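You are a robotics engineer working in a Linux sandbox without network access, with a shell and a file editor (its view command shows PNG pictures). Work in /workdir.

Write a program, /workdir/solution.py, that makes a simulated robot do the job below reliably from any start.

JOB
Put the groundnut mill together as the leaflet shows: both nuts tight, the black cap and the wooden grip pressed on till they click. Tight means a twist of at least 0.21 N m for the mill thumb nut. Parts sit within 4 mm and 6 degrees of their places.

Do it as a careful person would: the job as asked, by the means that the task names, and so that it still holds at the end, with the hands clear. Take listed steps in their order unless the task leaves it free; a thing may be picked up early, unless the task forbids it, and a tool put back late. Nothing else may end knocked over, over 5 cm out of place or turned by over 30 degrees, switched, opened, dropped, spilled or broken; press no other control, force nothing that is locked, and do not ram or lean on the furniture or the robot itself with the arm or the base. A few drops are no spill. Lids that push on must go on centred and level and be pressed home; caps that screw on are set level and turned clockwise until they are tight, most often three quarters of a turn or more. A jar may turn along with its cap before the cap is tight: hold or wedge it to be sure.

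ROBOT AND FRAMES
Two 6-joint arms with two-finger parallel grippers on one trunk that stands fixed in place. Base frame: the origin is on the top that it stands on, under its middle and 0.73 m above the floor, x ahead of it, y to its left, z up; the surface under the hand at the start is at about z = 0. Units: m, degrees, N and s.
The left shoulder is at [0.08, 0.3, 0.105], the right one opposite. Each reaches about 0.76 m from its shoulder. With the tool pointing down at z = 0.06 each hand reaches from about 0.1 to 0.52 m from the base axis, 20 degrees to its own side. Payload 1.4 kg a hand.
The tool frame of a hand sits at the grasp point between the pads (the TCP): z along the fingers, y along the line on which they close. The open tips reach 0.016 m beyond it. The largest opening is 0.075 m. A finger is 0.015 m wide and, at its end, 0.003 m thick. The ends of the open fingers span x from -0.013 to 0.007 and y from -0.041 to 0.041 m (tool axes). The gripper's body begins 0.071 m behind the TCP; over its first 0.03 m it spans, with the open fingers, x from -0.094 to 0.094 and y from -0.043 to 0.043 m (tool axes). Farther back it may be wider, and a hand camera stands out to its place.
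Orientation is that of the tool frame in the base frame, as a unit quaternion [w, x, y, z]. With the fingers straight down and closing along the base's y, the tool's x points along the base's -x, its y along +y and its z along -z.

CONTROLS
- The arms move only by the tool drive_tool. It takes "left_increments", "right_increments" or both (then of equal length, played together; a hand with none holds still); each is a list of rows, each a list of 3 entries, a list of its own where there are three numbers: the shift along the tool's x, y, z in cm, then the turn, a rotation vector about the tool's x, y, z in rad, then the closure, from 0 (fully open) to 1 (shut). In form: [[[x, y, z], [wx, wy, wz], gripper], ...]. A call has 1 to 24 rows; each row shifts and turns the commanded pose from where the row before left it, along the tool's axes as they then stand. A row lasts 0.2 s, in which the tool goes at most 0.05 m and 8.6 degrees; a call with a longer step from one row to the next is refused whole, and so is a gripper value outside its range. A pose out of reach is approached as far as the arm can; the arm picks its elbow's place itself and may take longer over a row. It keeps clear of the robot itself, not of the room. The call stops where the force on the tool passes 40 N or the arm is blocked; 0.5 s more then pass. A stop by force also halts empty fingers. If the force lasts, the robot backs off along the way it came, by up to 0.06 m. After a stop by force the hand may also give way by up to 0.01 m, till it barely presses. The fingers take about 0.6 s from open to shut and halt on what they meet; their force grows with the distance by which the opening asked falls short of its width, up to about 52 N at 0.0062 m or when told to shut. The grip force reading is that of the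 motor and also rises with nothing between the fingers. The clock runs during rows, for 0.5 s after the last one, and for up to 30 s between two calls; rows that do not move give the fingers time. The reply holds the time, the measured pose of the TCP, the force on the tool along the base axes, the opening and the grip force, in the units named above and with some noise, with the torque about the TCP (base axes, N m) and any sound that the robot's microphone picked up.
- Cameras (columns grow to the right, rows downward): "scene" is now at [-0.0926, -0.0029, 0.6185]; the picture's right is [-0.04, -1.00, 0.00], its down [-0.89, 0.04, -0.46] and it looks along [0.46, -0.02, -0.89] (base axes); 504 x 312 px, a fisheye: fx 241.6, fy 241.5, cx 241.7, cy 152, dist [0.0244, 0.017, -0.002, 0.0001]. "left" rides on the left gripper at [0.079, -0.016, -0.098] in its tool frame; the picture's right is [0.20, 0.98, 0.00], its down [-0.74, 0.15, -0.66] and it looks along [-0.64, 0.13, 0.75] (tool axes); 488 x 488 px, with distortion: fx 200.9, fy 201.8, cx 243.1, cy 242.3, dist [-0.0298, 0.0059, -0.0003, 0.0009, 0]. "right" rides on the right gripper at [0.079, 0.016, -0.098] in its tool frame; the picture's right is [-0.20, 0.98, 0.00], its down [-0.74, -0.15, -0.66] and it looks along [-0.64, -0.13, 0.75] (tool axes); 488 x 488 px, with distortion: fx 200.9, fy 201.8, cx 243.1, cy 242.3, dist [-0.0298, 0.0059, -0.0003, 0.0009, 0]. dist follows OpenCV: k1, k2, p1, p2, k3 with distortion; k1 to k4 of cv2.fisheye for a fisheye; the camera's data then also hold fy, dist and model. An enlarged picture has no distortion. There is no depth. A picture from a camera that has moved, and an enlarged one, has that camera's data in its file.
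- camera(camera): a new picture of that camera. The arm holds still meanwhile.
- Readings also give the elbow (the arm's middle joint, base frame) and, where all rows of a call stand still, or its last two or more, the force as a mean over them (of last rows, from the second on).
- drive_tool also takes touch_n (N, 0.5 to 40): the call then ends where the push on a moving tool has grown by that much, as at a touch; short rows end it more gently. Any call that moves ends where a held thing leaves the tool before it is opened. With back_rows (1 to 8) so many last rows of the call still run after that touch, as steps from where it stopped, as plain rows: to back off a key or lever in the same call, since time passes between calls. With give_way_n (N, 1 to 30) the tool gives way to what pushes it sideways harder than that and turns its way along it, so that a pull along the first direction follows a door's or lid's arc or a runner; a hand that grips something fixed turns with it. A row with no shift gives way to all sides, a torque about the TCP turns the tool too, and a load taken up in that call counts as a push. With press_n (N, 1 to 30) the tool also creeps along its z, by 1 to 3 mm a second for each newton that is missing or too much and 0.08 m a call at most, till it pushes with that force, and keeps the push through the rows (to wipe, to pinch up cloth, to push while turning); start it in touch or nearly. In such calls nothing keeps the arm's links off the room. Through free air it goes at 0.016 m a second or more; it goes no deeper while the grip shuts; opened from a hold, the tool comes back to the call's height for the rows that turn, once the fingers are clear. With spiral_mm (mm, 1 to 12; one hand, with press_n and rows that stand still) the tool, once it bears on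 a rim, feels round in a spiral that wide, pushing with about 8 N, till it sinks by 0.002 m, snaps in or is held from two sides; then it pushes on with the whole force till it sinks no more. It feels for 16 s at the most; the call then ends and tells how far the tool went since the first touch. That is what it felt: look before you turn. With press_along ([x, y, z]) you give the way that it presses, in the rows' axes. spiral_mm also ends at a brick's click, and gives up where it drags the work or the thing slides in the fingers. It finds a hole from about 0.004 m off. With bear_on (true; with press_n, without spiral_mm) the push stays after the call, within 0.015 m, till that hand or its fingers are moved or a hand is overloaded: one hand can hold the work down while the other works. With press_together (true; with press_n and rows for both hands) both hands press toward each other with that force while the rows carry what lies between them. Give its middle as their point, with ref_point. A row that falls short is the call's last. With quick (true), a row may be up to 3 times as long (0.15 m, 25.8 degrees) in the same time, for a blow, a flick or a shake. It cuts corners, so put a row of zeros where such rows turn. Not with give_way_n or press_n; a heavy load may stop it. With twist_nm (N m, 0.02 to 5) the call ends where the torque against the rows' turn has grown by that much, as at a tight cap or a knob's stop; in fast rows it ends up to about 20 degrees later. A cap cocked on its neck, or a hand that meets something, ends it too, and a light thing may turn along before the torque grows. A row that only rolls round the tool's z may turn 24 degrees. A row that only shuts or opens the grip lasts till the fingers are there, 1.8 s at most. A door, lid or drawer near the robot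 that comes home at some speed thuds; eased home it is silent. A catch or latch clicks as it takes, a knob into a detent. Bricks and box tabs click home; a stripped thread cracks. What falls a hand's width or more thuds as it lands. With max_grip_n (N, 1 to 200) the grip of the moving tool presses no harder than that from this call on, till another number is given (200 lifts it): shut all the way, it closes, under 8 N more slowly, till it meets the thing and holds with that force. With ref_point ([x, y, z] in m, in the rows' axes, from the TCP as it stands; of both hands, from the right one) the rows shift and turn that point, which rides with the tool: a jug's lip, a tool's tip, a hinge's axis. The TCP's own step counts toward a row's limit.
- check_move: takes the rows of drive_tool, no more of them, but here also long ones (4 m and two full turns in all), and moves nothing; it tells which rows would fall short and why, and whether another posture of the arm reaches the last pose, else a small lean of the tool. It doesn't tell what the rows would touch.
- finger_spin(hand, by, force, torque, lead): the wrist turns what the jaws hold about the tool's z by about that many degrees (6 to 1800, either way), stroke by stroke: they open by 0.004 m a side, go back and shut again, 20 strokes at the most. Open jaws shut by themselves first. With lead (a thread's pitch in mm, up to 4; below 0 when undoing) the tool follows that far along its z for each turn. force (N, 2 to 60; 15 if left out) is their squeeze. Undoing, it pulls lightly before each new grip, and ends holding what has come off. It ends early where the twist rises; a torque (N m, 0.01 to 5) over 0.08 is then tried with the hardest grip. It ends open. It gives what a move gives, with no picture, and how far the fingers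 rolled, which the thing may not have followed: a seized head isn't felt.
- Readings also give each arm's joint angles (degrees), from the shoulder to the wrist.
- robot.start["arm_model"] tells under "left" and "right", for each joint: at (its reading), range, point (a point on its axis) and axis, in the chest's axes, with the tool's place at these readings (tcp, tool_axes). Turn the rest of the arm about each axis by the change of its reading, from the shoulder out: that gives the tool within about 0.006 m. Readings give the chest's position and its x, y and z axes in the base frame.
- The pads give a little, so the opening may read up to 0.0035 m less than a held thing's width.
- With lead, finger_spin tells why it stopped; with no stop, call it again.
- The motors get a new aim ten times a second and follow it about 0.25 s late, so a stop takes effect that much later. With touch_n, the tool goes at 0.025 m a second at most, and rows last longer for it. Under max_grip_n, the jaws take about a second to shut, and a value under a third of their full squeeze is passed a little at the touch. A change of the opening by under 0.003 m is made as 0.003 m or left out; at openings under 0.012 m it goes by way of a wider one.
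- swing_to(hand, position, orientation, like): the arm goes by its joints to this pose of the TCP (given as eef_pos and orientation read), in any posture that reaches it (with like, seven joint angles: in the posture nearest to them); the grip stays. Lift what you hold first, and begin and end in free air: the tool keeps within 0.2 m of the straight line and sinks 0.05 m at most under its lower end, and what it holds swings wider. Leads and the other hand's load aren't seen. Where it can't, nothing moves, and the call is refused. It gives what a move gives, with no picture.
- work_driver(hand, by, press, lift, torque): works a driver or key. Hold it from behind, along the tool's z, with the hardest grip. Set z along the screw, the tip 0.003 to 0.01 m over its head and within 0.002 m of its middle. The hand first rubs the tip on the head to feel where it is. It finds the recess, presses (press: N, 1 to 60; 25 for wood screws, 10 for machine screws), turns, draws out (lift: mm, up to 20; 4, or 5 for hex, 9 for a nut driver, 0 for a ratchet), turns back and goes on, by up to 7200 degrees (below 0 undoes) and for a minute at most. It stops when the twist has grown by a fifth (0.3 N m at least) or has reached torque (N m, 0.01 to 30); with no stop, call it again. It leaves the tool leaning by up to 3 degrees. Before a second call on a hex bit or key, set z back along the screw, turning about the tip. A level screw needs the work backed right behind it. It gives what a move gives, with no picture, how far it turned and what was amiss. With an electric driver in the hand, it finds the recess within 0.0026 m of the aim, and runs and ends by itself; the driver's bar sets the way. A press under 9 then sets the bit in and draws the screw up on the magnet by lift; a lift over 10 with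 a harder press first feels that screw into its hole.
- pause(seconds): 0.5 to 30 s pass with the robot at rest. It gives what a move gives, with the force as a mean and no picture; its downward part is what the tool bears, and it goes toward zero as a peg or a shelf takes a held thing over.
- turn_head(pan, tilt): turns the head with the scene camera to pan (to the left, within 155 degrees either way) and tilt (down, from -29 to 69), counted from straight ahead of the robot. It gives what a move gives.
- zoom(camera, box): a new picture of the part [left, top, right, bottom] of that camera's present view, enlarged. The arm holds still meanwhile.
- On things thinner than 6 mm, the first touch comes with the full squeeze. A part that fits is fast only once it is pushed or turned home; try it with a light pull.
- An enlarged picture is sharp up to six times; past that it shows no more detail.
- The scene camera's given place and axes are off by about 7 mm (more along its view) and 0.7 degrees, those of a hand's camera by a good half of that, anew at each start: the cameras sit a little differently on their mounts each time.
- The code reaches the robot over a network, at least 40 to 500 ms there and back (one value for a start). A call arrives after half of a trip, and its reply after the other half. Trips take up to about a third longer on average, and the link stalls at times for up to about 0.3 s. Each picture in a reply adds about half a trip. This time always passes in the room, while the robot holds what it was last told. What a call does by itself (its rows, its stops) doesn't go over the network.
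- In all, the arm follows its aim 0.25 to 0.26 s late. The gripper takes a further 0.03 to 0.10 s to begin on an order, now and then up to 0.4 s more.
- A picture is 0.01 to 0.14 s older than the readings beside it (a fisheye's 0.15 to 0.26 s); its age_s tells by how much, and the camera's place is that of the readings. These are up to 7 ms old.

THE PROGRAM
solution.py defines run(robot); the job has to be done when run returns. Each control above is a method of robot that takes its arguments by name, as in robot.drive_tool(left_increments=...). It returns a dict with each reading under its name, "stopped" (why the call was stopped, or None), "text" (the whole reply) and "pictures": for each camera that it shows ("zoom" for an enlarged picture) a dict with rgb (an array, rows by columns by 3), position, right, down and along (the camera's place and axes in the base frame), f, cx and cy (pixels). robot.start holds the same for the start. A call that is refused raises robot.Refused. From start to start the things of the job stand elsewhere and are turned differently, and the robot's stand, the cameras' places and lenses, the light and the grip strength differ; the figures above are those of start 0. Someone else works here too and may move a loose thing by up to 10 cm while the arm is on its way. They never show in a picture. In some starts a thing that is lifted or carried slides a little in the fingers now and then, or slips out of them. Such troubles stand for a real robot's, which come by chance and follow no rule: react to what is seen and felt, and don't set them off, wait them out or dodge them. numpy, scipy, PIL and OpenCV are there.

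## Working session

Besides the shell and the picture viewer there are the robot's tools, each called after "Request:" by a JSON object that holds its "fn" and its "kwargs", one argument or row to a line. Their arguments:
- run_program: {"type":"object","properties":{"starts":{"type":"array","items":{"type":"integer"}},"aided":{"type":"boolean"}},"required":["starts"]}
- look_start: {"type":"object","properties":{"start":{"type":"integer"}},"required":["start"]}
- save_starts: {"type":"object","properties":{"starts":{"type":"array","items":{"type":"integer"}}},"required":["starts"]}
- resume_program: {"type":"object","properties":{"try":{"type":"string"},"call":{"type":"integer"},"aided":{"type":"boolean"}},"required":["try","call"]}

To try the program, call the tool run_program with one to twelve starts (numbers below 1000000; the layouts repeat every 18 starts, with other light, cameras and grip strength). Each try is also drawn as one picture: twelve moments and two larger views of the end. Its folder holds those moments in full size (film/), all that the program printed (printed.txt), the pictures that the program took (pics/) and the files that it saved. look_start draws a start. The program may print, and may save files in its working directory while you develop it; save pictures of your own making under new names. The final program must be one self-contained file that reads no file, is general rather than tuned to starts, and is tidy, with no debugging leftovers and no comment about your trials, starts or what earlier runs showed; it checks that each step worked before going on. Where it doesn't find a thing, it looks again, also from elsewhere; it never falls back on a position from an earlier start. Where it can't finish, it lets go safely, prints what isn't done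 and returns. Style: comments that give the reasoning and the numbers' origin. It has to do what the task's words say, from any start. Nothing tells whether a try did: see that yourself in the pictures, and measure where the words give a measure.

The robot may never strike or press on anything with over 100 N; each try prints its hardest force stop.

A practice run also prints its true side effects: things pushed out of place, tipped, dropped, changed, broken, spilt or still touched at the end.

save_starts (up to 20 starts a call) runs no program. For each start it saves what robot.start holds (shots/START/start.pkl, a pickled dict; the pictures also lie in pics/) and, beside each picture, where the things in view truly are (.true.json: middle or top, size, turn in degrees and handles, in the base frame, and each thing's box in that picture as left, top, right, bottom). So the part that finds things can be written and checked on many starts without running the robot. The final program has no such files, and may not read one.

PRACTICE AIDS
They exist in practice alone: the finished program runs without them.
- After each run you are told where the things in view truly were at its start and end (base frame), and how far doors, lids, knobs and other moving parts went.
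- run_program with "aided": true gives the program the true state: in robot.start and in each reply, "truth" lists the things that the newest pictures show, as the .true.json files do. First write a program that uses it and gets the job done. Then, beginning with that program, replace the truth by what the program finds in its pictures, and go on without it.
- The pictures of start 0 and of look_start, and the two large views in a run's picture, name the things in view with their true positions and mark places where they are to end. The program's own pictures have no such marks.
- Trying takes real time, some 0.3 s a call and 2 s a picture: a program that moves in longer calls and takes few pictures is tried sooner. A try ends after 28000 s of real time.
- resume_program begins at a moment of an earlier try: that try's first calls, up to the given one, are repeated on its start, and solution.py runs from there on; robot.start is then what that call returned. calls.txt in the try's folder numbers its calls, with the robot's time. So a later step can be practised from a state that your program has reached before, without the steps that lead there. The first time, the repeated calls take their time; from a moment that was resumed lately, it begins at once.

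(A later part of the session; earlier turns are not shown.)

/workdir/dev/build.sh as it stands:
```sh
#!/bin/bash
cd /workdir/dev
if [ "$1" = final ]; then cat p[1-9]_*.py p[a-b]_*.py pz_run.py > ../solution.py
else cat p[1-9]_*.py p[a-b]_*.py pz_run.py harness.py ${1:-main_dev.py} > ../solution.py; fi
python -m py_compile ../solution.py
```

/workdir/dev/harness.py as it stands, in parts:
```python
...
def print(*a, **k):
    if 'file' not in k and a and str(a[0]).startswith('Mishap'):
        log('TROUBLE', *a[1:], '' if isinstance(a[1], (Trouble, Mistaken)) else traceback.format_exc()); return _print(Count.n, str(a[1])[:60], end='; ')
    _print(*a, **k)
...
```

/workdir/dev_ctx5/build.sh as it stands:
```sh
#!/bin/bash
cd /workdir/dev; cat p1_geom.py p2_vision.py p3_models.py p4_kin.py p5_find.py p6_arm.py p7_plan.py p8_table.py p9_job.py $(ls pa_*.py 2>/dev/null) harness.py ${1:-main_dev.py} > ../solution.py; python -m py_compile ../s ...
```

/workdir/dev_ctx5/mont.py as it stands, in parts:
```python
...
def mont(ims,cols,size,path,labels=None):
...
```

```bash
cd /workdir/dev; mkdir -p bak/v051 && cp p[1-9a-bz]_*.py harness.py bak/v051/; ./build.sh final; wc -l ../solution.py; sed -n 1,70p ../solution.py; grep -n -i -E "open\(|pickle|truth|debug|trial|start [0-9]|print\(" ../solution.py; awk 'length>130' ../solution.py | wc -l; python -m pyflakes ../solution.py 2>&1 | head
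```

```text
2687 ../solution.py
"""Puts the groundnut mill together in the leaflet's order.

The head's camera finds the stand and the parts by fitting their shapes to its
pictures. For each part the planner picks an arm and a grasp that serve both
where it lies and at its seat, if need be by way of a free spot on the table.
The arms' readings are off by more than the parts' play, so every approach is
steered by the hand's camera, and every step is checked by a picture, the
fingers' opening, the twist or a click before the next begins.
"""
import contextlib
import copy
import functools

import numpy as np
import cv2
from scipy.optimize import least_squares
from scipy.sparse.csgraph import dijkstra
from scipy.spatial import ConvexHull, cKDTree
from scipy.spatial.transform import Rotation

# ----------------------------------------------------------------------------
# Poses are 4 x 4 matrices. Lengths are metres; MM and DEG make numbers legible.
# ----------------------------------------------------------------------------
MM, DEG = 1e-3, np.pi / 180
UP = np.array([0.0, 0.0, 1.0])


def unit(v):
    v = np.asarray(v, float)
    return v / np.maximum(np.linalg.norm(v, axis=-1, keepdims=True), 1e-12)


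def length(v):
    return float(np.linalg.norm(v))


def wrap(angle, period=2 * np.pi):
    return (angle + period / 2) % period - period / 2


def turn(vector):
    return cv2.Rodrigues(np.asarray(vector, float))[0]


def turn_of(matrix):
    return Rotation.from_matrix(matrix[:3, :3]).as_rotvec()


def pose(place=(0, 0, 0), axes=None):
    T = np.eye(4)
    T[:3, 3] = place
    if axes is not None:
        T[:3, :3] = axes
    return T


def upright(place, yaw=0.0):
    return pose(place, turn(UP * yaw))


def inverse(T):
    return pose(-T[:3, :3].T @ T[:3, 3], T[:3, :3].T)


def carry(T, points):
    return np.asarray(points, float) @ T[:3, :3].T + T[:3, 3]


def shifted(T, by):
    return pose(T[:3, 3] + by, T[:3, :3])
1185:    def wide_open(self):
1194:    return grasps + [grasp.wide_open() for grasp in grasps if length(part.middle[:2]) < 0.12]
2298:                print("Mishap:", trouble)
2679:        print(f"Giving up: {trouble}. Not done:", ", ".join(seat.name for seat in SEATS[done:]))
2681:        print("The mill is together.")
2685:        print("The hands could not be taken clear.")
0
python3.13: No module named pyflakes
```

Request:
{"fn": "run_program", "kwargs": {
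  "starts": [108,109,110,111,112,113,114,115,116,117,118,119],
  "aided": false
}}

```text
start 108: the program ran to its end; ended at 1944 s after 734 calls; force stops 0; side effects: none; picture: runs/052_start108/film.png
truly, at the start (base frame, m): paste bowl middle [0.405, 0.283, 0.017], turned -98.0 degrees; mill spindle middle [0.418, -0.19, 0.1], turned -92.0 degrees; lower burr middle [0.153, -0.037, 0.008], turned 146.0 degrees; upper burr middle [0.243, -0.178, 0.011], turned -37.0 degrees; feed worm middle [0.384, -0.265, 0.017], turned 147.0 degrees; mill hopper middle [0.219, 0.271, 0.026], turned -176.0 degrees; bridge bar middle [0.127, 0.089, 0.007], turned 143.0 degrees; spacer collar middle [0.243, -0.285, 0.015], turned 36.0 degrees; mill crank middle [0.477, 0.083, 0.021], turned 99.0 degrees; mill thumb nut middle [0.346, -0.145, 0.01], turned -18.0 degrees; mill thumb nut middle [0.45, -0.318, 0.01], turned 32.0 degrees; spindle cap middle [0.256, -0.098, 0.01], turned -14.0 degrees; crank grip middle [0.603, -0.266, 0.014], turned -25.0 degrees; little burner cap middle [0.425, -0.385, 0.008], turned -90.0 degrees; spindle holder middle [0.418, -0.19, 0.023], turned -92.0 degrees; burner crown middle [0.425, -0.48, 0.011], turned -90.0 degrees
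truly, at the end (base frame, m): paste bowl middle [0.354, 0.02, 0.047], turned -128.0 degrees; mill spindle middle [0.356, 0.021, 0.124], turned -61.0 degrees; lower burr middle [0.355, 0.021, 0.07], turned 158.0 degrees; upper burr middle [0.355, 0.02, 0.088], turned -17.0 degrees; feed worm middle [0.356, 0.021, 0.115], turned 141.0 degrees; mill hopper middle [0.223, 0.313, 0.036], turned -180.0 degrees; bridge bar middle [0.127, 0.089, 0.007], turned 143.0 degrees; spacer collar middle [0.243, -0.285, 0.015], turned 36.0 degrees; mill crank middle [0.477, 0.083, 0.021], turned 99.0 degrees; mill thumb nut middle [0.346, -0.145, 0.01], turned -18.0 degrees; mill thumb nut middle [0.45, -0.318, 0.01], turned 32.0 degrees; spindle cap middle [0.256, -0.098, 0.01], turned -14.0 degrees; crank grip middle [0.603, -0.266, 0.014], turned -25.0 degrees
Mishap: the hopper has slipped out of the fingers
Mishap: no arm can bring the hopper from where it lies
Mishap: no arm can bring the hopper from where it lies
Mishap: no arm can bring the hopper from where it lies
Mishap: no arm can bring the hopper from where it lies
Mishap: the hopper does not show
Mishap: the hopper does not show
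Mishap: the hopper does not show
Mishap: the hopper does not show
Mishap: the hopper does not show
Mishap: the hopper does not show
Mishap: the hopper does not show
Mishap: the hopper does not show
Mishap: the hopper does not show
Giving up: the hopper does not show. Not done: hopper, bridge, nut, nut, collar, crank, cap, grip

start 109: the program ran to its end; ended at 1581 s after 912 calls; force stops 0; side effects: none; picture: runs/052_start109/film.png
truly, at the start (base frame, m): paste bowl middle [0.408, 0.245, 0.017], turned -64.0 degrees; mill spindle middle [0.461, -0.197, 0.1], turned -90.0 degrees; lower burr middle [0.186, -0.157, 0.008], turned 150.0 degrees; upper burr middle [0.107, 0.11, 0.011], turned -171.0 degrees; feed worm middle [0.462, -0.311, 0.017], turned 120.0 degrees; mill hopper middle [0.218, 0.294, 0.026], turned -130.0 degrees; bridge bar middle [0.198, 0.054, 0.007], turned -107.0 degrees; spacer collar middle [0.628, -0.239, 0.015], turned -133.0 degrees; mill crank middle [0.479, -0.002, 0.021], turned -90.0 degrees; mill thumb nut middle [0.314, -0.135, 0.01], turned 94.0 degrees; mill thumb nut middle [0.465, -0.116, 0.01], turned 116.0 degrees; spindle cap middle [0.231, -0.29, 0.01], turned 120.0 degrees; crank grip middle [0.359, -0.193, 0.014], turned 180.0 degrees; little burner cap middle [0.425, -0.385, 0.008], turned -90.0 degrees; spindle holder middle [0.461, -0.197, 0.023], turned -90.0 degrees; burner crown middle [0.425, -0.48, 0.011], turned -90.0 degrees
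truly, at the end (base frame, m): paste bowl middle [0.356, 0.02, 0.047], turned -84.0 degrees; lower burr middle [0.355, 0.021, 0.07], turned 179.0 degrees; upper burr middle [0.355, 0.021, 0.088], turned 153.0 degrees; feed worm middle [0.354, 0.02, 0.115], turned 165.0 degrees; mill hopper middle [0.355, 0.019, 0.12], turned 90.0 degrees; bridge bar middle [0.354, 0.02, 0.153], turned -90.0 degrees; spacer collar middle [0.354, 0.02, 0.175], turned -108.0 degrees; mill crank middle [0.355, -0.027, 0.209], turned -90.0 degrees; mill thumb nut middle [0.355, 0.092, 0.169], turned 101.0 degrees; mill thumb nut middle [0.355, -0.052, 0.169], turned 78.0 degrees; spindle cap middle [0.355, 0.019, 0.216], turned 132.0 degrees; crank grip middle [0.355, -0.075, 0.229], turned 173.0 degrees
Mishap: the nut has slipped out of the fingers
Mishap: the nut is not where it was
The mill is together.

start 110: the program ran to its end; ended at 1501 s after 770 calls; force stops 0; side effects: none; picture: runs/052_start110/film.png
truly, at the start (base frame, m): paste bowl middle [0.54, 0.321, 0.017], turned -179.0 degrees; mill spindle middle [0.471, -0.21, 0.1], turned -88.0 degrees; lower burr middle [0.226, -0.094, 0.008], turned 85.0 degrees; upper burr middle [0.132, 0.038, 0.011], turned 76.0 degrees; feed worm middle [0.406, 0.242, 0.017], turned -34.0 degrees; mill hopper middle [0.228, 0.261, 0.026], turned -3.0 degrees; bridge bar middle [0.246, 0.108, 0.007], turned -56.0 degrees; spacer collar middle [0.492, -0.099, 0.015], turned 168.0 degrees; mill crank middle [0.519, 0.035, 0.021], turned -82.0 degrees; mill thumb nut middle [0.484, 0.223, 0.01], turned -9.0 degrees; mill thumb nut middle [0.301, -0.038, 0.01], turned 126.0 degrees; spindle cap middle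 [0.302, -0.127, 0.01], turned -158.0 degrees; crank grip middle [0.091, -0.136, 0.013], turned 83.0 degrees; little burner cap middle [0.475, -0.335, 0.008], turned -90.0 degrees; spindle holder middle [0.471, -0.21, 0.023], turned -88.0 degrees; square pan support middle [0.32, -0.385, 0.023], turned -90.0 degrees
truly, at the end (base frame, m): paste bowl middle [0.405, 0.071, 0.047], turned 151.0 degrees; lower burr middle [0.404, 0.07, 0.07], turned 107.0 degrees; upper burr middle [0.404, 0.07, 0.088], turned 139.0 degrees; feed worm middle [0.405, 0.07, 0.115], turned -17.0 degrees; mill hopper middle [0.405, 0.07, 0.12], turned -91.0 degrees; bridge bar middle [0.405, 0.07, 0.153], turned -91.0 degrees; spacer collar middle [0.404, 0.07, 0.175], turned 137.0 degrees; mill crank middle [0.403, 0.023, 0.209], turned -91.0 degrees; mill thumb nut middle [0.405, 0.142, 0.169], turned -40.0 degrees; mill thumb nut middle [0.405, -0.002, 0.169], turned 105.0 degrees; spindle cap middle [0.404, 0.068, 0.216], turned -88.0 degrees; crank grip middle [0.402, -0.025, 0.229], turned 171.0 degrees
Mishap: the collar is not where it was
The mill is together.

start 111: the program ran to its end; ended at 1548 s after 846 calls; force stops 0; side effects: none; picture: runs/052_start111/film.png
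truly, at the start (base frame, m): paste bowl middle [0.472, 0.343, 0.017], turned -78.0 degrees; mill spindle middle [0.49, -0.079, 0.1], turned -95.0 degrees; lower burr middle [0.313, -0.049, 0.008], turned -95.0 degrees; upper burr middle [0.185, -0.014, 0.011], turned -85.0 degrees; feed worm middle [0.282, 0.119, 0.017], turned 10.0 degrees; mill hopper middle [0.295, 0.369, 0.026], turned -179.0 degrees; bridge bar middle [0.223, 0.22, 0.007], turned 137.0 degrees; spacer collar middle [0.409, -0.097, 0.015], turned 131.0 degrees; mill crank middle [0.517, 0.055, 0.021], turned 73.0 degrees; mill thumb nut middle [0.57, -0.194, 0.01], turned -109.0 degrees; mill thumb nut middle [0.367, -0.185, 0.01], turned 74.0 degrees; spindle cap middle [0.417, -0.195, 0.01], turned -77.0 degrees; crank grip middle [0.492, -0.198, 0.014], turned -99.0 degrees; little burner cap middle [0.475, -0.285, 0.008], turned -90.0 degrees; square pan support middle [0.32, -0.335, 0.023], turned -90.0 degrees; burner crown middle [0.475, -0.38, 0.011], turned -90.0 degrees
truly, at the end (base frame, m): paste bowl middle [0.406, 0.121, 0.047], turned -98.0 degrees; lower burr middle [0.406, 0.12, 0.07], turned -64.0 degrees; upper burr middle [0.406, 0.12, 0.088], turned -46.0 degrees; feed worm middle [0.405, 0.12, 0.115], turned 26.0 degrees; mill hopper middle [0.405, 0.121, 0.12], turned 90.0 degrees; bridge bar middle [0.405, 0.121, 0.153], turned 90.0 degrees; spacer collar middle [0.406, 0.12, 0.175], turned 159.0 degrees; mill crank middle [0.405, 0.074, 0.209], turned -90.0 degrees; mill thumb nut middle [0.405, 0.192, 0.169], turned -39.0 degrees; mill thumb nut middle [0.405, 0.048, 0.169], turned 86.0 degrees; spindle cap middle [0.405, 0.119, 0.216], turned -9.0 degrees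; crank grip middle [0.405, 0.026, 0.23], turned -159.0 degrees
Mishap: the right hand has caught on something
The mill is together.

start 112: the program ran to its end; ended at 1409 s after 771 calls; force stops 0; side effects: none; picture: runs/052_start112/film.png
truly, at the start (base frame, m): paste bowl middle [0.406, 0.247, 0.017], turned -85.0 degrees; mill spindle middle [0.471, -0.175, 0.1], turned -87.0 degrees; lower burr middle [0.302, -0.255, 0.008], turned 0.0 degrees; upper burr middle [0.394, -0.276, 0.011], turned 158.0 degrees; feed worm middle [0.228, -0.092, 0.017], turned 117.0 degrees; mill hopper middle [0.24, 0.256, 0.026], turned 4.0 degrees; bridge bar middle [0.159, 0.137, 0.007], turned 158.0 degrees; spacer collar middle [0.07, -0.036, 0.015], turned -109.0 degrees; mill crank middle [0.488, 0.044, 0.021], turned 75.0 degrees; mill thumb nut middle [0.24, 0.001, 0.01], turned 78.0 degrees; mill thumb nut middle [0.359, -0.124, 0.01], turned -127.0 degrees; spindle cap middle [0.184, -0.225, 0.01], turned -28.0 degrees; crank grip middle [0.476, -0.071, 0.014], turned -129.0 degrees; little burner cap middle [0.425, -0.385, 0.008], turned -90.0 degrees; spindle holder middle [0.471, -0.175, 0.023], turned -87.0 degrees; burner crown middle [0.425, -0.48, 0.011], turned -90.0 degrees
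truly, at the end (base frame, m): paste bowl middle [0.356, 0.021, 0.047], turned -97.0 degrees; lower burr middle [0.355, 0.02, 0.07], turned 32.0 degrees; upper burr middle [0.355, 0.02, 0.088], turned -151.0 degrees; feed worm middle [0.355, 0.02, 0.115], turned 138.0 degrees; mill hopper middle [0.355, 0.019, 0.12], turned -90.0 degrees; bridge bar middle [0.355, 0.019, 0.153], turned 90.0 degrees; spacer collar middle [0.355, 0.019, 0.175], turned -177.0 degrees; mill crank middle [0.356, -0.028, 0.209], turned -88.0 degrees; mill thumb nut middle [0.355, -0.052, 0.169], turned 85.0 degrees; mill thumb nut middle [0.355, 0.092, 0.169], turned -142.0 degrees; spindle cap middle [0.354, 0.018, 0.216], turned 82.0 degrees; crank grip middle [0.358, -0.076, 0.229], turned -152.0 degrees
Mishap: the lower burr has slipped out of the fingers
Mishap: the collar could not be lifted: it was out of reach
Mishap: the grip lies the other way round
The mill is together.

start 113: the program ran to its end; ended at 1666 s after 896 calls; force stops 0; side effects: none; picture: runs/052_start113/film.png
truly, at the start (base frame, m): paste bowl middle [0.423, 0.37, 0.017], turned -111.0 degrees; mill spindle middle [0.478, -0.024, 0.1], turned -80.0 degrees; lower burr middle [0.341, 0.011, 0.008], turned -73.0 degrees; upper burr middle [0.362, -0.147, 0.011], turned -61.0 degrees; feed worm middle [0.503, 0.13, 0.017], turned 10.0 degrees; mill hopper middle [0.246, 0.384, 0.026], turned 56.0 degrees; bridge bar middle [0.215, 0.157, 0.007], turned -110.0 degrees; spacer collar middle [0.471, -0.172, 0.015], turned 10.0 degrees; mill crank middle [0.489, 0.222, 0.021], turned -89.0 degrees; mill thumb nut middle [0.467, 0.08, 0.01], turned 25.0 degrees; mill thumb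 nut middle [0.163, -0.058, 0.01], turned 113.0 degrees; spindle cap middle [0.261, -0.15, 0.01], turned 55.0 degrees; crank grip middle [0.259, -0.077, 0.014], turned -38.0 degrees; burner crown middle [0.425, -0.33, 0.011], turned -90.0 degrees; little burner cap middle [0.425, -0.235, 0.008], turned -90.0 degrees; square pan support middle [0.27, -0.285, 0.023], turned -90.0 degrees
truly, at the end (base frame, m): paste bowl middle [0.355, 0.171, 0.047], turned -141.0 degrees; mill spindle middle [0.355, 0.17, 0.124], turned -93.0 degrees; lower burr middle [0.355, 0.17, 0.07], turned -90.0 degrees; upper burr middle [0.355, 0.17, 0.088], turned -22.0 degrees; feed worm middle [0.355, 0.17, 0.115], turned 69.0 degrees; mill hopper middle [0.355, 0.17, 0.12], turned -90.0 degrees; bridge bar middle [0.355, 0.17, 0.153], turned -90.0 degrees; spacer collar middle [0.355, 0.17, 0.175], turned 61.0 degrees; mill crank middle [0.355, 0.124, 0.209], turned -90.0 degrees; mill thumb nut middle [0.355, 0.242, 0.169], turned -21.0 degrees; mill thumb nut middle [0.355, 0.098, 0.169], turned 128.0 degrees; spindle cap middle [0.356, 0.169, 0.216], turned 69.0 degrees; crank grip middle [0.355, 0.076, 0.229], turned -133.0 degrees
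Mishap: the collar is not where it was
The mill is together.

start 114: the program ran to its end; ended at 1741 s after 1003 calls; force stops 0; side effects: none; picture: runs/052_start114/film.png
truly, at the start (base frame, m): paste bowl middle [0.436, 0.328, 0.017], turned 32.0 degrees; mill spindle middle [0.53, -0.145, 0.1], turned -90.0 degrees; lower burr middle [0.247, -0.056, 0.008], turned -74.0 degrees; upper burr middle [0.575, -0.286, 0.011], turned 78.0 degrees; feed worm middle [0.461, -0.096, 0.017], turned 172.0 degrees; mill hopper middle [0.211, 0.229, 0.026], turned 54.0 degrees; bridge bar middle [0.178, 0.049, 0.007], turned 3.0 degrees; spacer collar middle [0.351, -0.139, 0.015], turned -44.0 degrees; mill crank middle [0.368, -0.078, 0.021], turned -172.0 degrees; mill thumb nut middle [0.266, -0.126, 0.01], turned -14.0 degrees; mill thumb nut middle [0.105, -0.023, 0.01], turned 53.0 degrees; spindle cap middle [0.41, -0.219, 0.01], turned 174.0 degrees; crank grip middle [0.101, -0.098, 0.013], turned 179.0 degrees; little burner cap middle [0.475, -0.335, 0.008], turned -90.0 degrees; square pan support middle [0.32, -0.385, 0.023], turned -90.0 degrees; burner crown middle [0.475, -0.43, 0.011], turned -90.0 degrees
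truly, at the end (base frame, m): paste bowl middle [0.405, 0.071, 0.047], turned -8.0 degrees; lower burr middle [0.406, 0.07, 0.07], turned -73.0 degrees; upper burr middle [0.405, 0.071, 0.088], turned 132.0 degrees; feed worm middle [0.405, 0.07, 0.115], turned 156.0 degrees; mill hopper middle [0.405, 0.071, 0.12], turned 90.0 degrees; bridge bar middle [0.405, 0.07, 0.153], turned 89.0 degrees; spacer collar middle [0.405, 0.07, 0.175], turned 8.0 degrees; mill crank middle [0.405, 0.023, 0.209], turned -90.0 degrees; mill thumb nut middle [0.405, 0.142, 0.169], turned 22.0 degrees; mill thumb nut middle [0.405, -0.002, 0.169], turned 71.0 degrees; spindle cap middle [0.405, 0.069, 0.216], turned -113.0 degrees; crank grip middle [0.405, -0.025, 0.229], turned 168.0 degrees
Mishap: the hopper has slipped out of the fingers
Mishap: the nut is not where it was
Mishap: the right hand has caught on something
The mill is together.

start 115: the program ran to its end; ended at 1533 s after 803 calls; force stops 0; side effects: none; picture: runs/052_start115/film.png
truly, at the start (base frame, m): paste bowl middle [0.486, 0.328, 0.017], turned -54.0 degrees; mill spindle middle [0.53, -0.115, 0.1], turned -88.0 degrees; lower burr middle [0.345, -0.094, 0.008], turned 8.0 degrees; upper burr middle [0.166, -0.015, 0.011], turned -20.0 degrees; feed worm middle [0.458, -0.143, 0.017], turned -91.0 degrees; mill hopper middle [0.248, 0.302, 0.026], turned 6.0 degrees; bridge bar middle [0.167, 0.099, 0.007], turned 16.0 degrees; spacer collar middle [0.461, -0.096, 0.015], turned 93.0 degrees; mill crank middle [0.526, 0.156, 0.021], turned -60.0 degrees; mill thumb nut middle [0.248, -0.124, 0.01], turned -176.0 degrees; mill thumb nut middle [0.587, -0.271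, 0.01], turned -170.0 degrees; spindle cap middle [0.291, -0.245, 0.01], turned 84.0 degrees; crank grip middle [0.343, -0.19, 0.014], turned -144.0 degrees; little burner cap middle [0.475, -0.335, 0.008], turned -90.0 degrees; square pan support middle [0.32, -0.385, 0.023], turned -90.0 degrees; burner crown middle [0.475, -0.43, 0.011], turned -90.0 degrees
truly, at the end (base frame, m): paste bowl middle [0.406, 0.071, 0.047], turned -84.0 degrees; lower burr middle [0.405, 0.071, 0.07], turned 17.0 degrees; upper burr middle [0.405, 0.071, 0.088], turned 10.0 degrees; feed worm middle [0.405, 0.07, 0.115], turned -57.0 degrees; mill hopper middle [0.405, 0.07, 0.12], turned -90.0 degrees; bridge bar middle [0.405, 0.071, 0.153], turned 91.0 degrees; spacer collar middle [0.405, 0.07, 0.175], turned 78.0 degrees; mill crank middle [0.406, 0.023, 0.209], turned -89.0 degrees; mill thumb nut middle [0.405, -0.002, 0.169], turned -172.0 degrees; mill thumb nut middle [0.405, 0.142, 0.169], turned -96.0 degrees; spindle cap middle [0.405, 0.069, 0.216], turned 85.0 degrees; crank grip middle [0.407, -0.024, 0.229], turned -180.0 degrees
The mill is together.

start 116: the program ran to its end; ended at 1680 s after 787 calls; force stops 0; side effects: none; picture: runs/052_start116/film.png
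truly, at the start (base frame, m): paste bowl middle [0.485, 0.282, 0.017], turned -143.0 degrees; mill spindle middle [0.525, -0.12, 0.1], turned -95.0 degrees; lower burr middle [0.198, 0.106, 0.008], turned 29.0 degrees; upper burr middle [0.204, -0.15, 0.011], turned 6.0 degrees; feed worm middle [0.498, 0.041, 0.017], turned -94.0 degrees; mill hopper middle [0.22, 0.269, 0.026], turned 58.0 degrees; bridge bar middle [0.22, -0.013, 0.007], turned 20.0 degrees; spacer collar middle [0.358, -0.201, 0.015], turned -161.0 degrees; mill crank middle [0.547, 0.088, 0.021], turned -88.0 degrees; mill thumb nut middle [0.415, -0.187, 0.01], turned 92.0 degrees; mill thumb nut middle [0.438, -0.091, 0.01], turned -77.0 degrees; spindle cap middle [0.295, -0.208, 0.01], turned -94.0 degrees; crank grip middle [0.507, -0.226, 0.014], turned 69.0 degrees; little burner cap middle [0.475, -0.335, 0.008], turned -90.0 degrees; square pan support middle [0.32, -0.385, 0.023], turned -90.0 degrees; burner crown middle [0.475, -0.43, 0.011], turned -90.0 degrees
truly, at the end (base frame, m): paste bowl middle [0.406, 0.071, 0.047], turned -177.0 degrees; lower burr middle [0.405, 0.071, 0.07], turned 127.0 degrees; upper burr middle [0.405, 0.07, 0.088], turned 42.0 degrees; feed worm middle [0.405, 0.07, 0.115], turned -119.0 degrees; mill hopper middle [0.405, 0.07, 0.12], turned -90.0 degrees; bridge bar middle [0.405, 0.07, 0.153], turned -90.0 degrees; spacer collar middle [0.406, 0.069, 0.175], turned -163.0 degrees; mill crank middle [0.406, 0.023, 0.209], turned -90.0 degrees; mill thumb nut middle [0.405, -0.002, 0.169], turned 97.0 degrees; mill thumb nut middle [0.405, 0.142, 0.169], turned -93.0 degrees; spindle cap middle [0.406, 0.068, 0.216], turned -73.0 degrees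; crank grip middle [0.406, -0.025, 0.229], turned 148.0 degrees
Mishap: the upper burr is not where it was
Mishap: the grip has slipped out of the fingers
Mishap: the grip lies the other way round
The mill is together.

start 117: the program ran to its end; ended at 2887 s after 1370 calls; force stops 0; side effects: none; picture: runs/052_start117/film.png
truly, at the start (base frame, m): paste bowl middle [0.428, 0.279, 0.017], turned 67.0 degrees; mill spindle middle [0.382, -0.245, 0.1], turned -123.0 degrees; lower burr middle [0.115, -0.143, 0.008], turned 173.0 degrees; upper burr middle [0.394, -0.134, 0.011], turned -115.0 degrees; feed worm middle [0.186, 0.127, 0.017], turned 166.0 degrees; mill hopper middle [0.259, 0.27, 0.026], turned 91.0 degrees; bridge bar middle [0.152, -0.003, 0.007], turned 99.0 degrees; spacer collar middle [0.265, -0.117, 0.015], turned -1.0 degrees; mill crank middle [0.402, 0.168, 0.021], turned -9.0 degrees; mill thumb nut middle [0.475, 0.051, 0.01], turned 77.0 degrees; mill thumb nut middle [0.26, -0.29, 0.01], turned -61.0 degrees; spindle cap middle [0.491, -0.287, 0.01], turned -21.0 degrees; crank grip middle [0.284, -0.181, 0.014], turned -168.0 degrees; spindle holder middle [0.382, -0.245, 0.023], turned -123.0 degrees; little burner cap middle [0.425, -0.385, 0.008], turned -90.0 degrees; burner crown middle [0.425, -0.48, 0.011], turned -90.0 degrees
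truly, at the end (base frame, m): paste bowl middle [0.338, 0.025, 0.047], turned 58.0 degrees; lower burr middle [0.339, 0.026, 0.07], turned -147.0 degrees; upper burr middle [0.339, 0.026, 0.088], turned -95.0 degrees; feed worm middle [0.339, 0.026, 0.115], turned 164.0 degrees; mill hopper middle [0.339, 0.025, 0.12], turned 101.0 degrees; bridge bar middle [0.339, 0.026, 0.153], turned 101.0 degrees; spacer collar middle [0.339, 0.025, 0.175], turned 0.0 degrees; mill crank middle [0.347, -0.021, 0.209], turned -80.0 degrees; mill thumb nut middle [0.326, 0.096, 0.169], turned 52.0 degrees; mill thumb nut middle [0.352, -0.046, 0.169], turned 45.0 degrees; spindle cap middle [0.339, 0.024, 0.216], turned 4.0 degrees; crank grip middle [0.355, -0.068, 0.23], turned -179.0 degrees
Mishap: the lower burr has slipped out of the fingers
Mishap: the hopper binds on its way down
Mishap: the bridge does not go on
Mishap: the bridge does not go on
Mishap: the right hand has caught on something
Mishap: the bridge does not go on
Mishap: the bridge has slipped out of the fingers
The mill is together.

start 118: the program ran to its end; ended at 1752 s after 799 calls; force stops 0; side effects: none; picture: runs/052_start118/film.png
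truly, at the start (base frame, m): paste bowl middle [0.463, 0.531, 0.017], turned 78.0 degrees; mill spindle middle [0.521, 0.027, 0.1], turned -80.0 degrees; lower burr middle [0.23, 0.159, 0.008], turned 179.0 degrees; upper burr middle [0.204, 0.249, 0.011], turned 75.0 degrees; feed worm middle [0.404, -0.02, 0.017], turned 65.0 degrees; mill hopper middle [0.157, 0.476, 0.026], turned 85.0 degrees; bridge bar middle [0.232, 0.33, 0.007], turned -172.0 degrees; spacer collar middle [0.221, 0.038, 0.015], turned -146.0 degrees; mill crank middle [0.458, 0.415, 0.021], turned 172.0 degrees; mill thumb nut middle [0.306, 0.104, 0.01], turned -126.0 degrees; mill thumb nut middle [0.53, 0.113, 0.01], turned 22.0 degrees; spindle cap middle [0.198, -0.018, 0.01], turned 143.0 degrees; crank grip middle [0.084, 0.116, 0.013], turned 175.0 degrees; mill stand middle [0.405, 0.27, 0.089], turned -90.0 degrees; burner crown middle [0.475, -0.23, 0.011], turned -90.0 degrees; one-ring cooker middle [0.448, -0.42, 0.04], turned -90.0 degrees
truly, at the end (base frame, m): paste bowl middle [0.405, 0.269, 0.047], turned 57.0 degrees; mill spindle middle [0.405, 0.27, 0.124], turned 30.0 degrees; lower burr middle [0.405, 0.27, 0.07], turned 118.0 degrees; upper burr middle [0.406, 0.27, 0.088], turned 113.0 degrees; feed worm middle [0.406, 0.27, 0.115], turned 102.0 degrees; mill hopper middle [0.406, 0.271, 0.12], turned -90.0 degrees; bridge bar middle [0.406, 0.27, 0.153], turned -90.0 degrees; spacer collar middle [0.405, 0.27, 0.175], turned -75.0 degrees; mill crank middle [0.405, 0.223, 0.209], turned -90.0 degrees; mill thumb nut middle [0.405, 0.342, 0.169], turned -94.0 degrees; mill thumb nut middle [0.405, 0.198, 0.169], turned 76.0 degrees; spindle cap middle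 [0.406, 0.269, 0.216], turned -72.0 degrees; crank grip middle [0.405, 0.175, 0.229], turned 141.0 degrees
The mill is together.

start 119: the program ran to its end; ended at 1469 s after 799 calls; force stops 0; side effects: none; picture: runs/052_start119/film.png
truly, at the start (base frame, m): paste bowl middle [0.411, 0.241, 0.017], turned -88.0 degrees; mill spindle middle [0.448, -0.272, 0.1], turned -87.0 degrees; lower burr middle [0.181, -0.175, 0.008], turned 170.0 degrees; upper burr middle [0.244, -0.279, 0.011], turned -8.0 degrees; feed worm middle [0.298, -0.104, 0.017], turned -23.0 degrees; mill hopper middle [0.186, 0.196, 0.026], turned -3.0 degrees; bridge bar middle [0.144, 0.039, 0.007], turned -115.0 degrees; spacer collar middle [0.299, 0.037, 0.015], turned -134.0 degrees; mill crank middle [0.527, 0.059, 0.021], turned -102.0 degrees; mill thumb nut middle [0.469, -0.146, 0.01], turned -159.0 degrees; mill thumb nut middle [0.371, -0.267, 0.01], turned -88.0 degrees; spindle cap middle [0.547, -0.059, 0.01], turned 8.0 degrees; crank grip middle [0.238, -0.024, 0.014], turned -19.0 degrees; spindle holder middle [0.448, -0.272, 0.023], turned -87.0 degrees; square pan support middle [0.32, -0.435, 0.023], turned -90.0 degrees; little burner cap middle [0.475, -0.385, 0.008], turned -90.0 degrees
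truly, at the end (base frame, m): paste bowl middle [0.405, 0.02, 0.047], turned -86.0 degrees; lower burr middle [0.405, 0.02, 0.07], turned -174.0 degrees; upper burr middle [0.405, 0.02, 0.088], turned 44.0 degrees; feed worm middle [0.406, 0.02, 0.115], turned -23.0 degrees; mill hopper middle [0.406, 0.019, 0.12], turned -90.0 degrees; bridge bar middle [0.406, 0.021, 0.153], turned -90.0 degrees; spacer collar middle [0.406, 0.02, 0.175], turned -159.0 degrees; mill crank middle [0.407, -0.027, 0.209], turned -89.0 degrees; mill thumb nut middle [0.405, 0.092, 0.169], turned -144.0 degrees; mill thumb nut middle [0.405, -0.052, 0.169], turned -75.0 degrees; spindle cap middle [0.406, 0.019, 0.216], turned -32.0 degrees; crank grip middle [0.407, -0.074, 0.229], turned -132.0 degrees
Mishap: the bowl is not where it was
Mishap: the left hand's camera does not make out the stand
Mishap: the right hand has caught on something
The mill is together.
```

View /workdir/runs/052_start108/film.png

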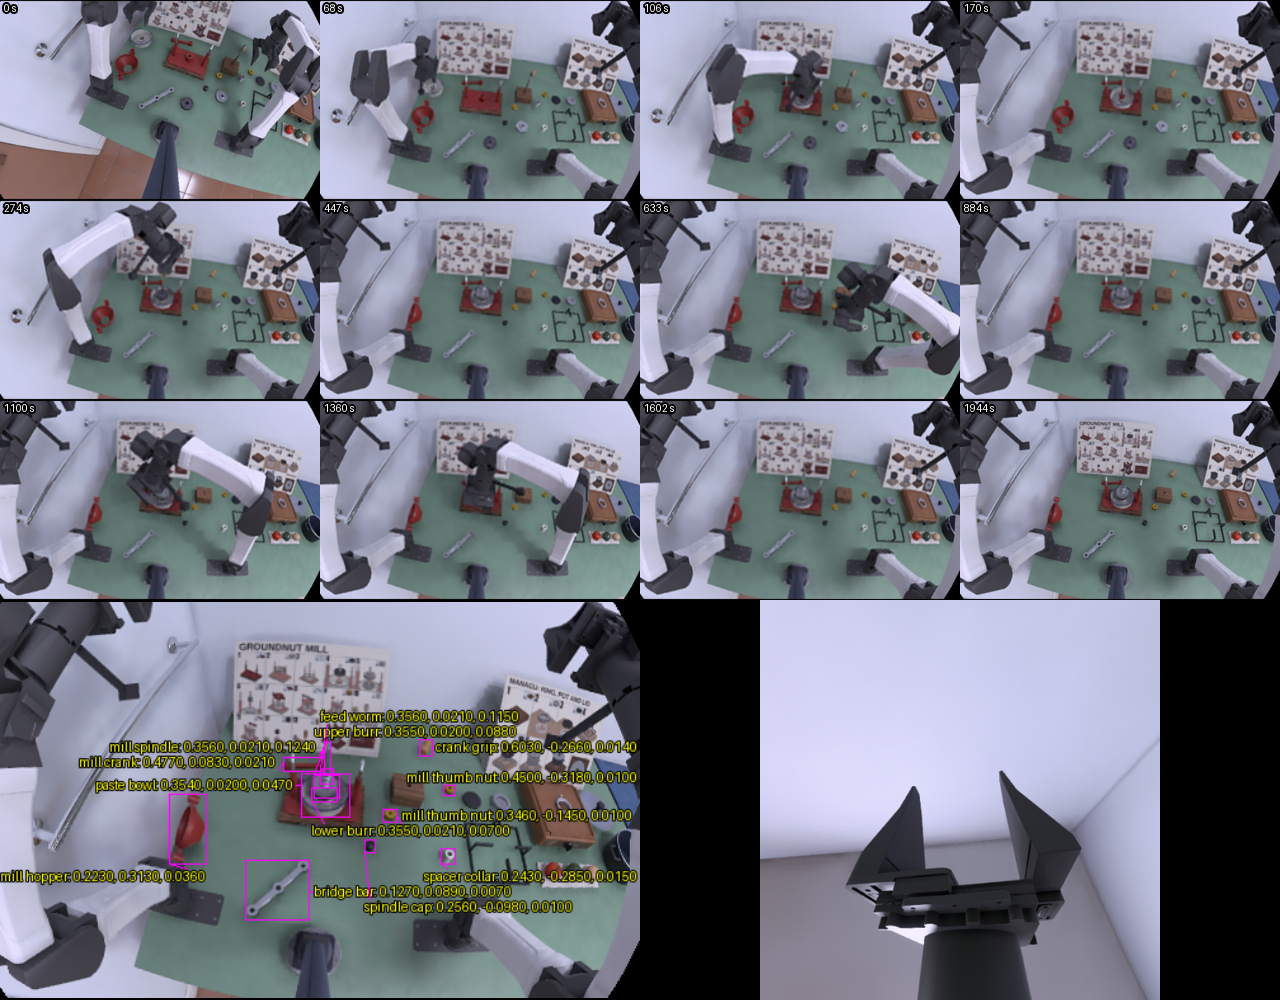

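```bash
cd /workdir/runs; cp ../solution.py ../dev/bak/final_052.py; ls 052_start108 052_start108/film; ls 052_start108/pics | wc -l; ls 052_start108/pics | sed -n '1,400p' | tr '\n' ' ' | cut -c1-1500; cat 052_start108/calls.txt | awk '{print $1,$4}' | sed -n '230,330p' | tr '\n' ';'
```

```text
052_start108:
calls.txt
film
film.png
pics
printed.txt
solution.py

052_start108/film:
00_0s.png
01_68s.png
02_106s.png
03_170s.png
04_274s.png
05_447s.png
06_633s.png
07_884s.png
08_1100s.png
09_1360s.png
10_1602s.png
11_1944s.png
522
000_left.json 000_left.png 000_right.json 000_right.png 000_scene.json 000_scene.png 004_zoom.json 004_zoom.png 008_zoom.json 008_zoom.png 010_scene.json 010_scene.png 011_zoom.json 011_zoom.png 012_zoom.json 012_zoom.png 013_zoom.json 013_zoom.png 014_zoom.json 014_zoom.png 015_zoom.json 015_zoom.png 016_zoom.json 016_zoom.png 019_zoom.json 019_zoom.png 025_zoom.json 025_zoom.png 030_zoom.json 030_zoom.png 033_zoom.json 033_zoom.png 036_zoom.json 036_zoom.png 041_zoom.json 041_zoom.png 045_zoom.json 045_zoom.png 048_zoom.json 048_zoom.png 054_zoom.json 054_zoom.png 057_zoom.json 057_zoom.png 059_zoom.json 059_zoom.png 065_zoom.json 065_zoom.png 070_zoom.json 070_zoom.png 073_zoom.json 073_zoom.png 075_zoom.json 075_zoom.png 082_zoom.json 082_zoom.png 084_zoom.json 084_zoom.png 086_zoom.json 086_zoom.png 091_zoom.json 091_zoom.png 092_zoom.json 092_zoom.png 095_zoom.json 095_zoom.png 096_zoom.json 096_zoom.png 098_zoom.json 098_zoom.png 099_zoom.json 099_zoom.png 101_zoom.json 101_zoom.png 102_zoom.json 102_zoom.png 108_zoom.json 108_zoom.png 111_zoom.json 111_zoom.png 112_zoom.json 112_zoom.png 113_zoom.json 113_zoom.png 114_zoom.json 114_zoom.png 115_zoom.json 115_zoom.png 116_zoom.json 116_zoom.png 121_zoom.json 121_zoom.png 123_zoom.json 123_zoom.png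 125_zoom.json 125_zoom.png 133_zoom.json 133_zoom.png 136_zoom.json 136_zoom.png 141_zoom.json 141_zoom.png 142_zoom.json 142_zoom.png 145_zoom.json 145_zoom.png 146_zoom.json 146_zoom.png 149_zoom.json 149_zoom.png 150_zoom.
230 zoom;231 zoom;232 zoom;233 drive_tool;234 drive_tool;235 drive_tool;236 zoom;237 drive_tool;238 drive_tool;239 drive_tool;240 drive_tool;241 drive_tool;242 zoom;243 drive_tool;244 drive_tool;245 drive_tool;246 drive_tool;247 zoom;248 drive_tool;249 zoom;250 drive_tool;251 zoom;252 drive_tool;253 drive_tool;254 drive_tool;255 drive_tool;256 zoom;257 drive_tool;258 drive_tool;259 drive_tool;260 drive_tool;261 zoom;262 drive_tool;263 drive_tool;264 drive_tool;265 drive_tool;266 zoom;267 drive_tool;268 drive_tool;269 drive_tool;270 drive_tool;271 zoom;272 drive_tool;273 zoom;274 drive_tool;275 zoom;276 drive_tool;277 zoom;278 drive_tool;279 drive_tool;280 zoom;281 zoom;282 zoom;283 zoom;284 zoom;285 zoom;286 drive_tool;287 drive_tool;288 zoom;289 drive_tool;290 drive_tool;291 drive_tool;292 drive_tool;293 zoom;294 drive_tool;295 drive_tool;296 drive_tool;297 drive_tool;298 zoom;299 drive_tool;300 drive_tool;301 drive_tool;302 drive_tool;303 zoom;304 drive_tool;305 drive_tool;306 drive_tool;307 drive_tool;308 zoom;309 drive_tool;310 drive_tool;311 drive_tool;312 drive_tool;313 zoom;314 drive_tool;315 drive_tool;316 drive_tool;317 drive_tool;318 zoom;319 drive_tool;320 drive_tool;321 zoom;322 drive_tool;323 drive_tool;324 drive_tool;325 drive_tool;326 zoom;327 drive_tool;328 drive_tool;329 drive_tool;330 drive_tool;
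```

```bash
cd /workdir/dev; ./lg 051_start85 426 450 'learn|   sag' | cut -c1-220; cat > /tmp/mm.py <<'E'
import sys,glob,cv2
sys.path.insert(0,'/workdir/dev'); from mont import mont
d=sys.argv[1]; a,b=int(sys.argv[2]),int(sys.argv[3]); step=int(sys.argv[4]) if len(sys.argv)>4 else 1
fs=[f for f in sorted(glob.glob(f'/workdir/runs/{d}/pics/*.png'),key=lambda f:int(f.split('/')[-1].split('_')[0])) if a<=int(f.split('/')[-1].split('_')[0])<=b][::step]
mont([cv2.imread(f)[...,::-1] for f in fs],int(sys.argv[5]) if len(sys.argv)>5 else 4,int(sys.argv[6]) if len(sys.argv)>6 else 330,'/tmp/m.png',[f.split('/')[-1][:-4] for f in fs]); print(len(fs))
E
python /tmp/mm.py 052_start108 270 290
```

```text
[426] get_bearings stand sup 0.64 d [ 5.85 -5.51 -2.18] r [-0.69 -0.09 1.05]
[426] get_bearings stand sup 0.65 d [-0.1 -0.14 -0.07] r [ 0.03 -0.03 0.02]
[426] RISE worm -0.1 sup 0.49 TRUE [407, 119, 115] yaw -95 tilt 0
[426] #### saved 5 cpu 158
[426] === TAKE hopper left merit 0.90 at [290.45 363.28 26.24] head 42 tilt 33 -> head -78 tilt 32 pt [-10.08 47.44 40. ] twist 0 skew 0 SEAT
[427] drive r 23 [ 300.2 -305. 530.7] F [ 0 -1 2] M [-0.06 0.12 0.01] o 42.5 g 0 
[427] travel right q [ -1. 130. 76. 40. -1. 2.] t 3.9
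[428] drive l 24 [358.3 286.6 95.1] F [-4 3 0] M [-0.08 0.02 -0.07] o 32.6 g 0 
[429] drive l 1 [357.9 287.1 95.2] F [-1 0 0] M [-0.03 0.04 -0.09] o 32.6 g 0 
[429] travel left q [-15. 83. 92. 77. 33. -49.] t 4.1
[430] sight hopper sup 0.77 d [-23.53 -5.33 1.01] r [-1.06 0.04 -0.71]
[431] drive l 5 [336.3 296.5 75.8] F [ 5 -4 1] M [ 0.04 -0.01 0.07] o 32.6 g 0 
[432] drive l 2 [331.9 299.4 76.4] F [-5 0 -1] M [ 0.06 -0.1 0.07] o 32.6 g 0 
[433] drive l 2 [333.4 298.4 76.2] F [-4 1 -2] M [ 0.06 -0.09 0.01] o 32.6 g 0 
[434] sight hopper sup 0.76 d [-1.65 -2.45 -0.24] r [ 0.06 -0.18 0. ]
[435] drive l 5 {'touch_n': 25} [329.2 302.9 46.5] F [ 5 -3 1] M [-0.07 0.07 0.07] o 32.6 g 0 
[436] sight hopper sup 0.74 d [-0.94 0.57 0.67] r [ 0.18 -0.08 0.13]
[437] drive l 2 [326.2 304.4 44.3] F [ 4 -3 0] M [-0.05 0.05 0.02] o 32.6 g 0 
[438] drive l 1 [325. 307.2 45.4] F [ 4 -4 4] M [0.21 0.26 0.11] o 5.0 g 53 
[439] drive l 7 [323.6 306.2 101.3] F [ 0 1 -6] M [-0.03 -0.14 -0.03] o 1.1 g 53 
[439] TROUBLE the hopper has slipped out of the fingers 
[440] drive l 1 [322.8 306.1 102.7] F [ 2 -1 -1] M [-0.05 -0.02 0.02] o 13.0 g 0 
[441] drive l 24 [294.8 307.6 538.9] F [ 0 3 -2] M [-0.08 0.12 0.01] o 13.0 g 0 
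[441] travel left q [ 2. 130. 74. 41. 0. -1.] t 3.5
[447] SURVEY [393.41 132.13] [('holder', [488, -39]), ('crank', [565, 189]), ('bridge', [278, 171]), ('nut', [404, -42]), ('nut', [168, -81]), ('grip', [272, -85]), ('col
[447] TRUTH [('paste bowl', [405, 121, 47], 0), ('mill spindle', [407, 119, 124], 1), ('lower burr', [406, 119, 70], 0), ('upper burr', [407, 119, 88], 0), ('feed worm', 
[447] === TAKE hopper left merit 0.92 at [265.07 412.79 26.24] head 41 tilt 33 -> head -66 tilt 32 pt [-19.73 44.31 40. ] twist 0 skew 0 SEAT
[448] drive l 24 [338.6 343.5 92.4] F [-1 0 0] M [-0.05 -0.02 -0.09] o 13.0 g 0 
[449] drive l 1 [338.6 343.2 92.5] F [-1 2 1] M [-0.08 -0.01 -0.06] o 32.9 g 0 
[449] travel left q [ -4. 92. 102. 68. 32. -37.] t 5.3
[450] sight hopper sup 0.81 d [-26.22 -7.45 2.14] r [-0.4 -0.19 -0.14]
[450] reconsider hopper sup 0.64 d [ 0.03 -0.01 0.05] r [ 0.06 -0.12 1.37]
[450] reconsider hopper sup 0.23 d [-0.67 0.12 -0.64] r [0.08 0.18 2.21]
[450] reconsider hopper sup 0.14 d [ 0.3 -0.09 -0.02] r [-0.24 0.06 -0.8 ]
[450] reconsider hopper sup 0.25 d [-4.38 0.43 -1.4 ] r [-0.19 0.26 0.58]
[450] reconsider hopper sup 0.11 d [-0.9 1.83 -1.32] r [-0.38 -0.19 0.42]
[450] reconsider hopper sup 0.10 d [-0.03 -0.54 0.17] r [-0.6 -0.19 -0.33]
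[450] reconsider hopper sup 0.15 d [ 4.23 -1.05 -0.06] r [-0.02 -0.43 4.85]
[450] reconsider hopper sup 0.12 d [ 0.3 0.12 -0.2 ] r [ 0.05 0.16 -0.19]
5
```

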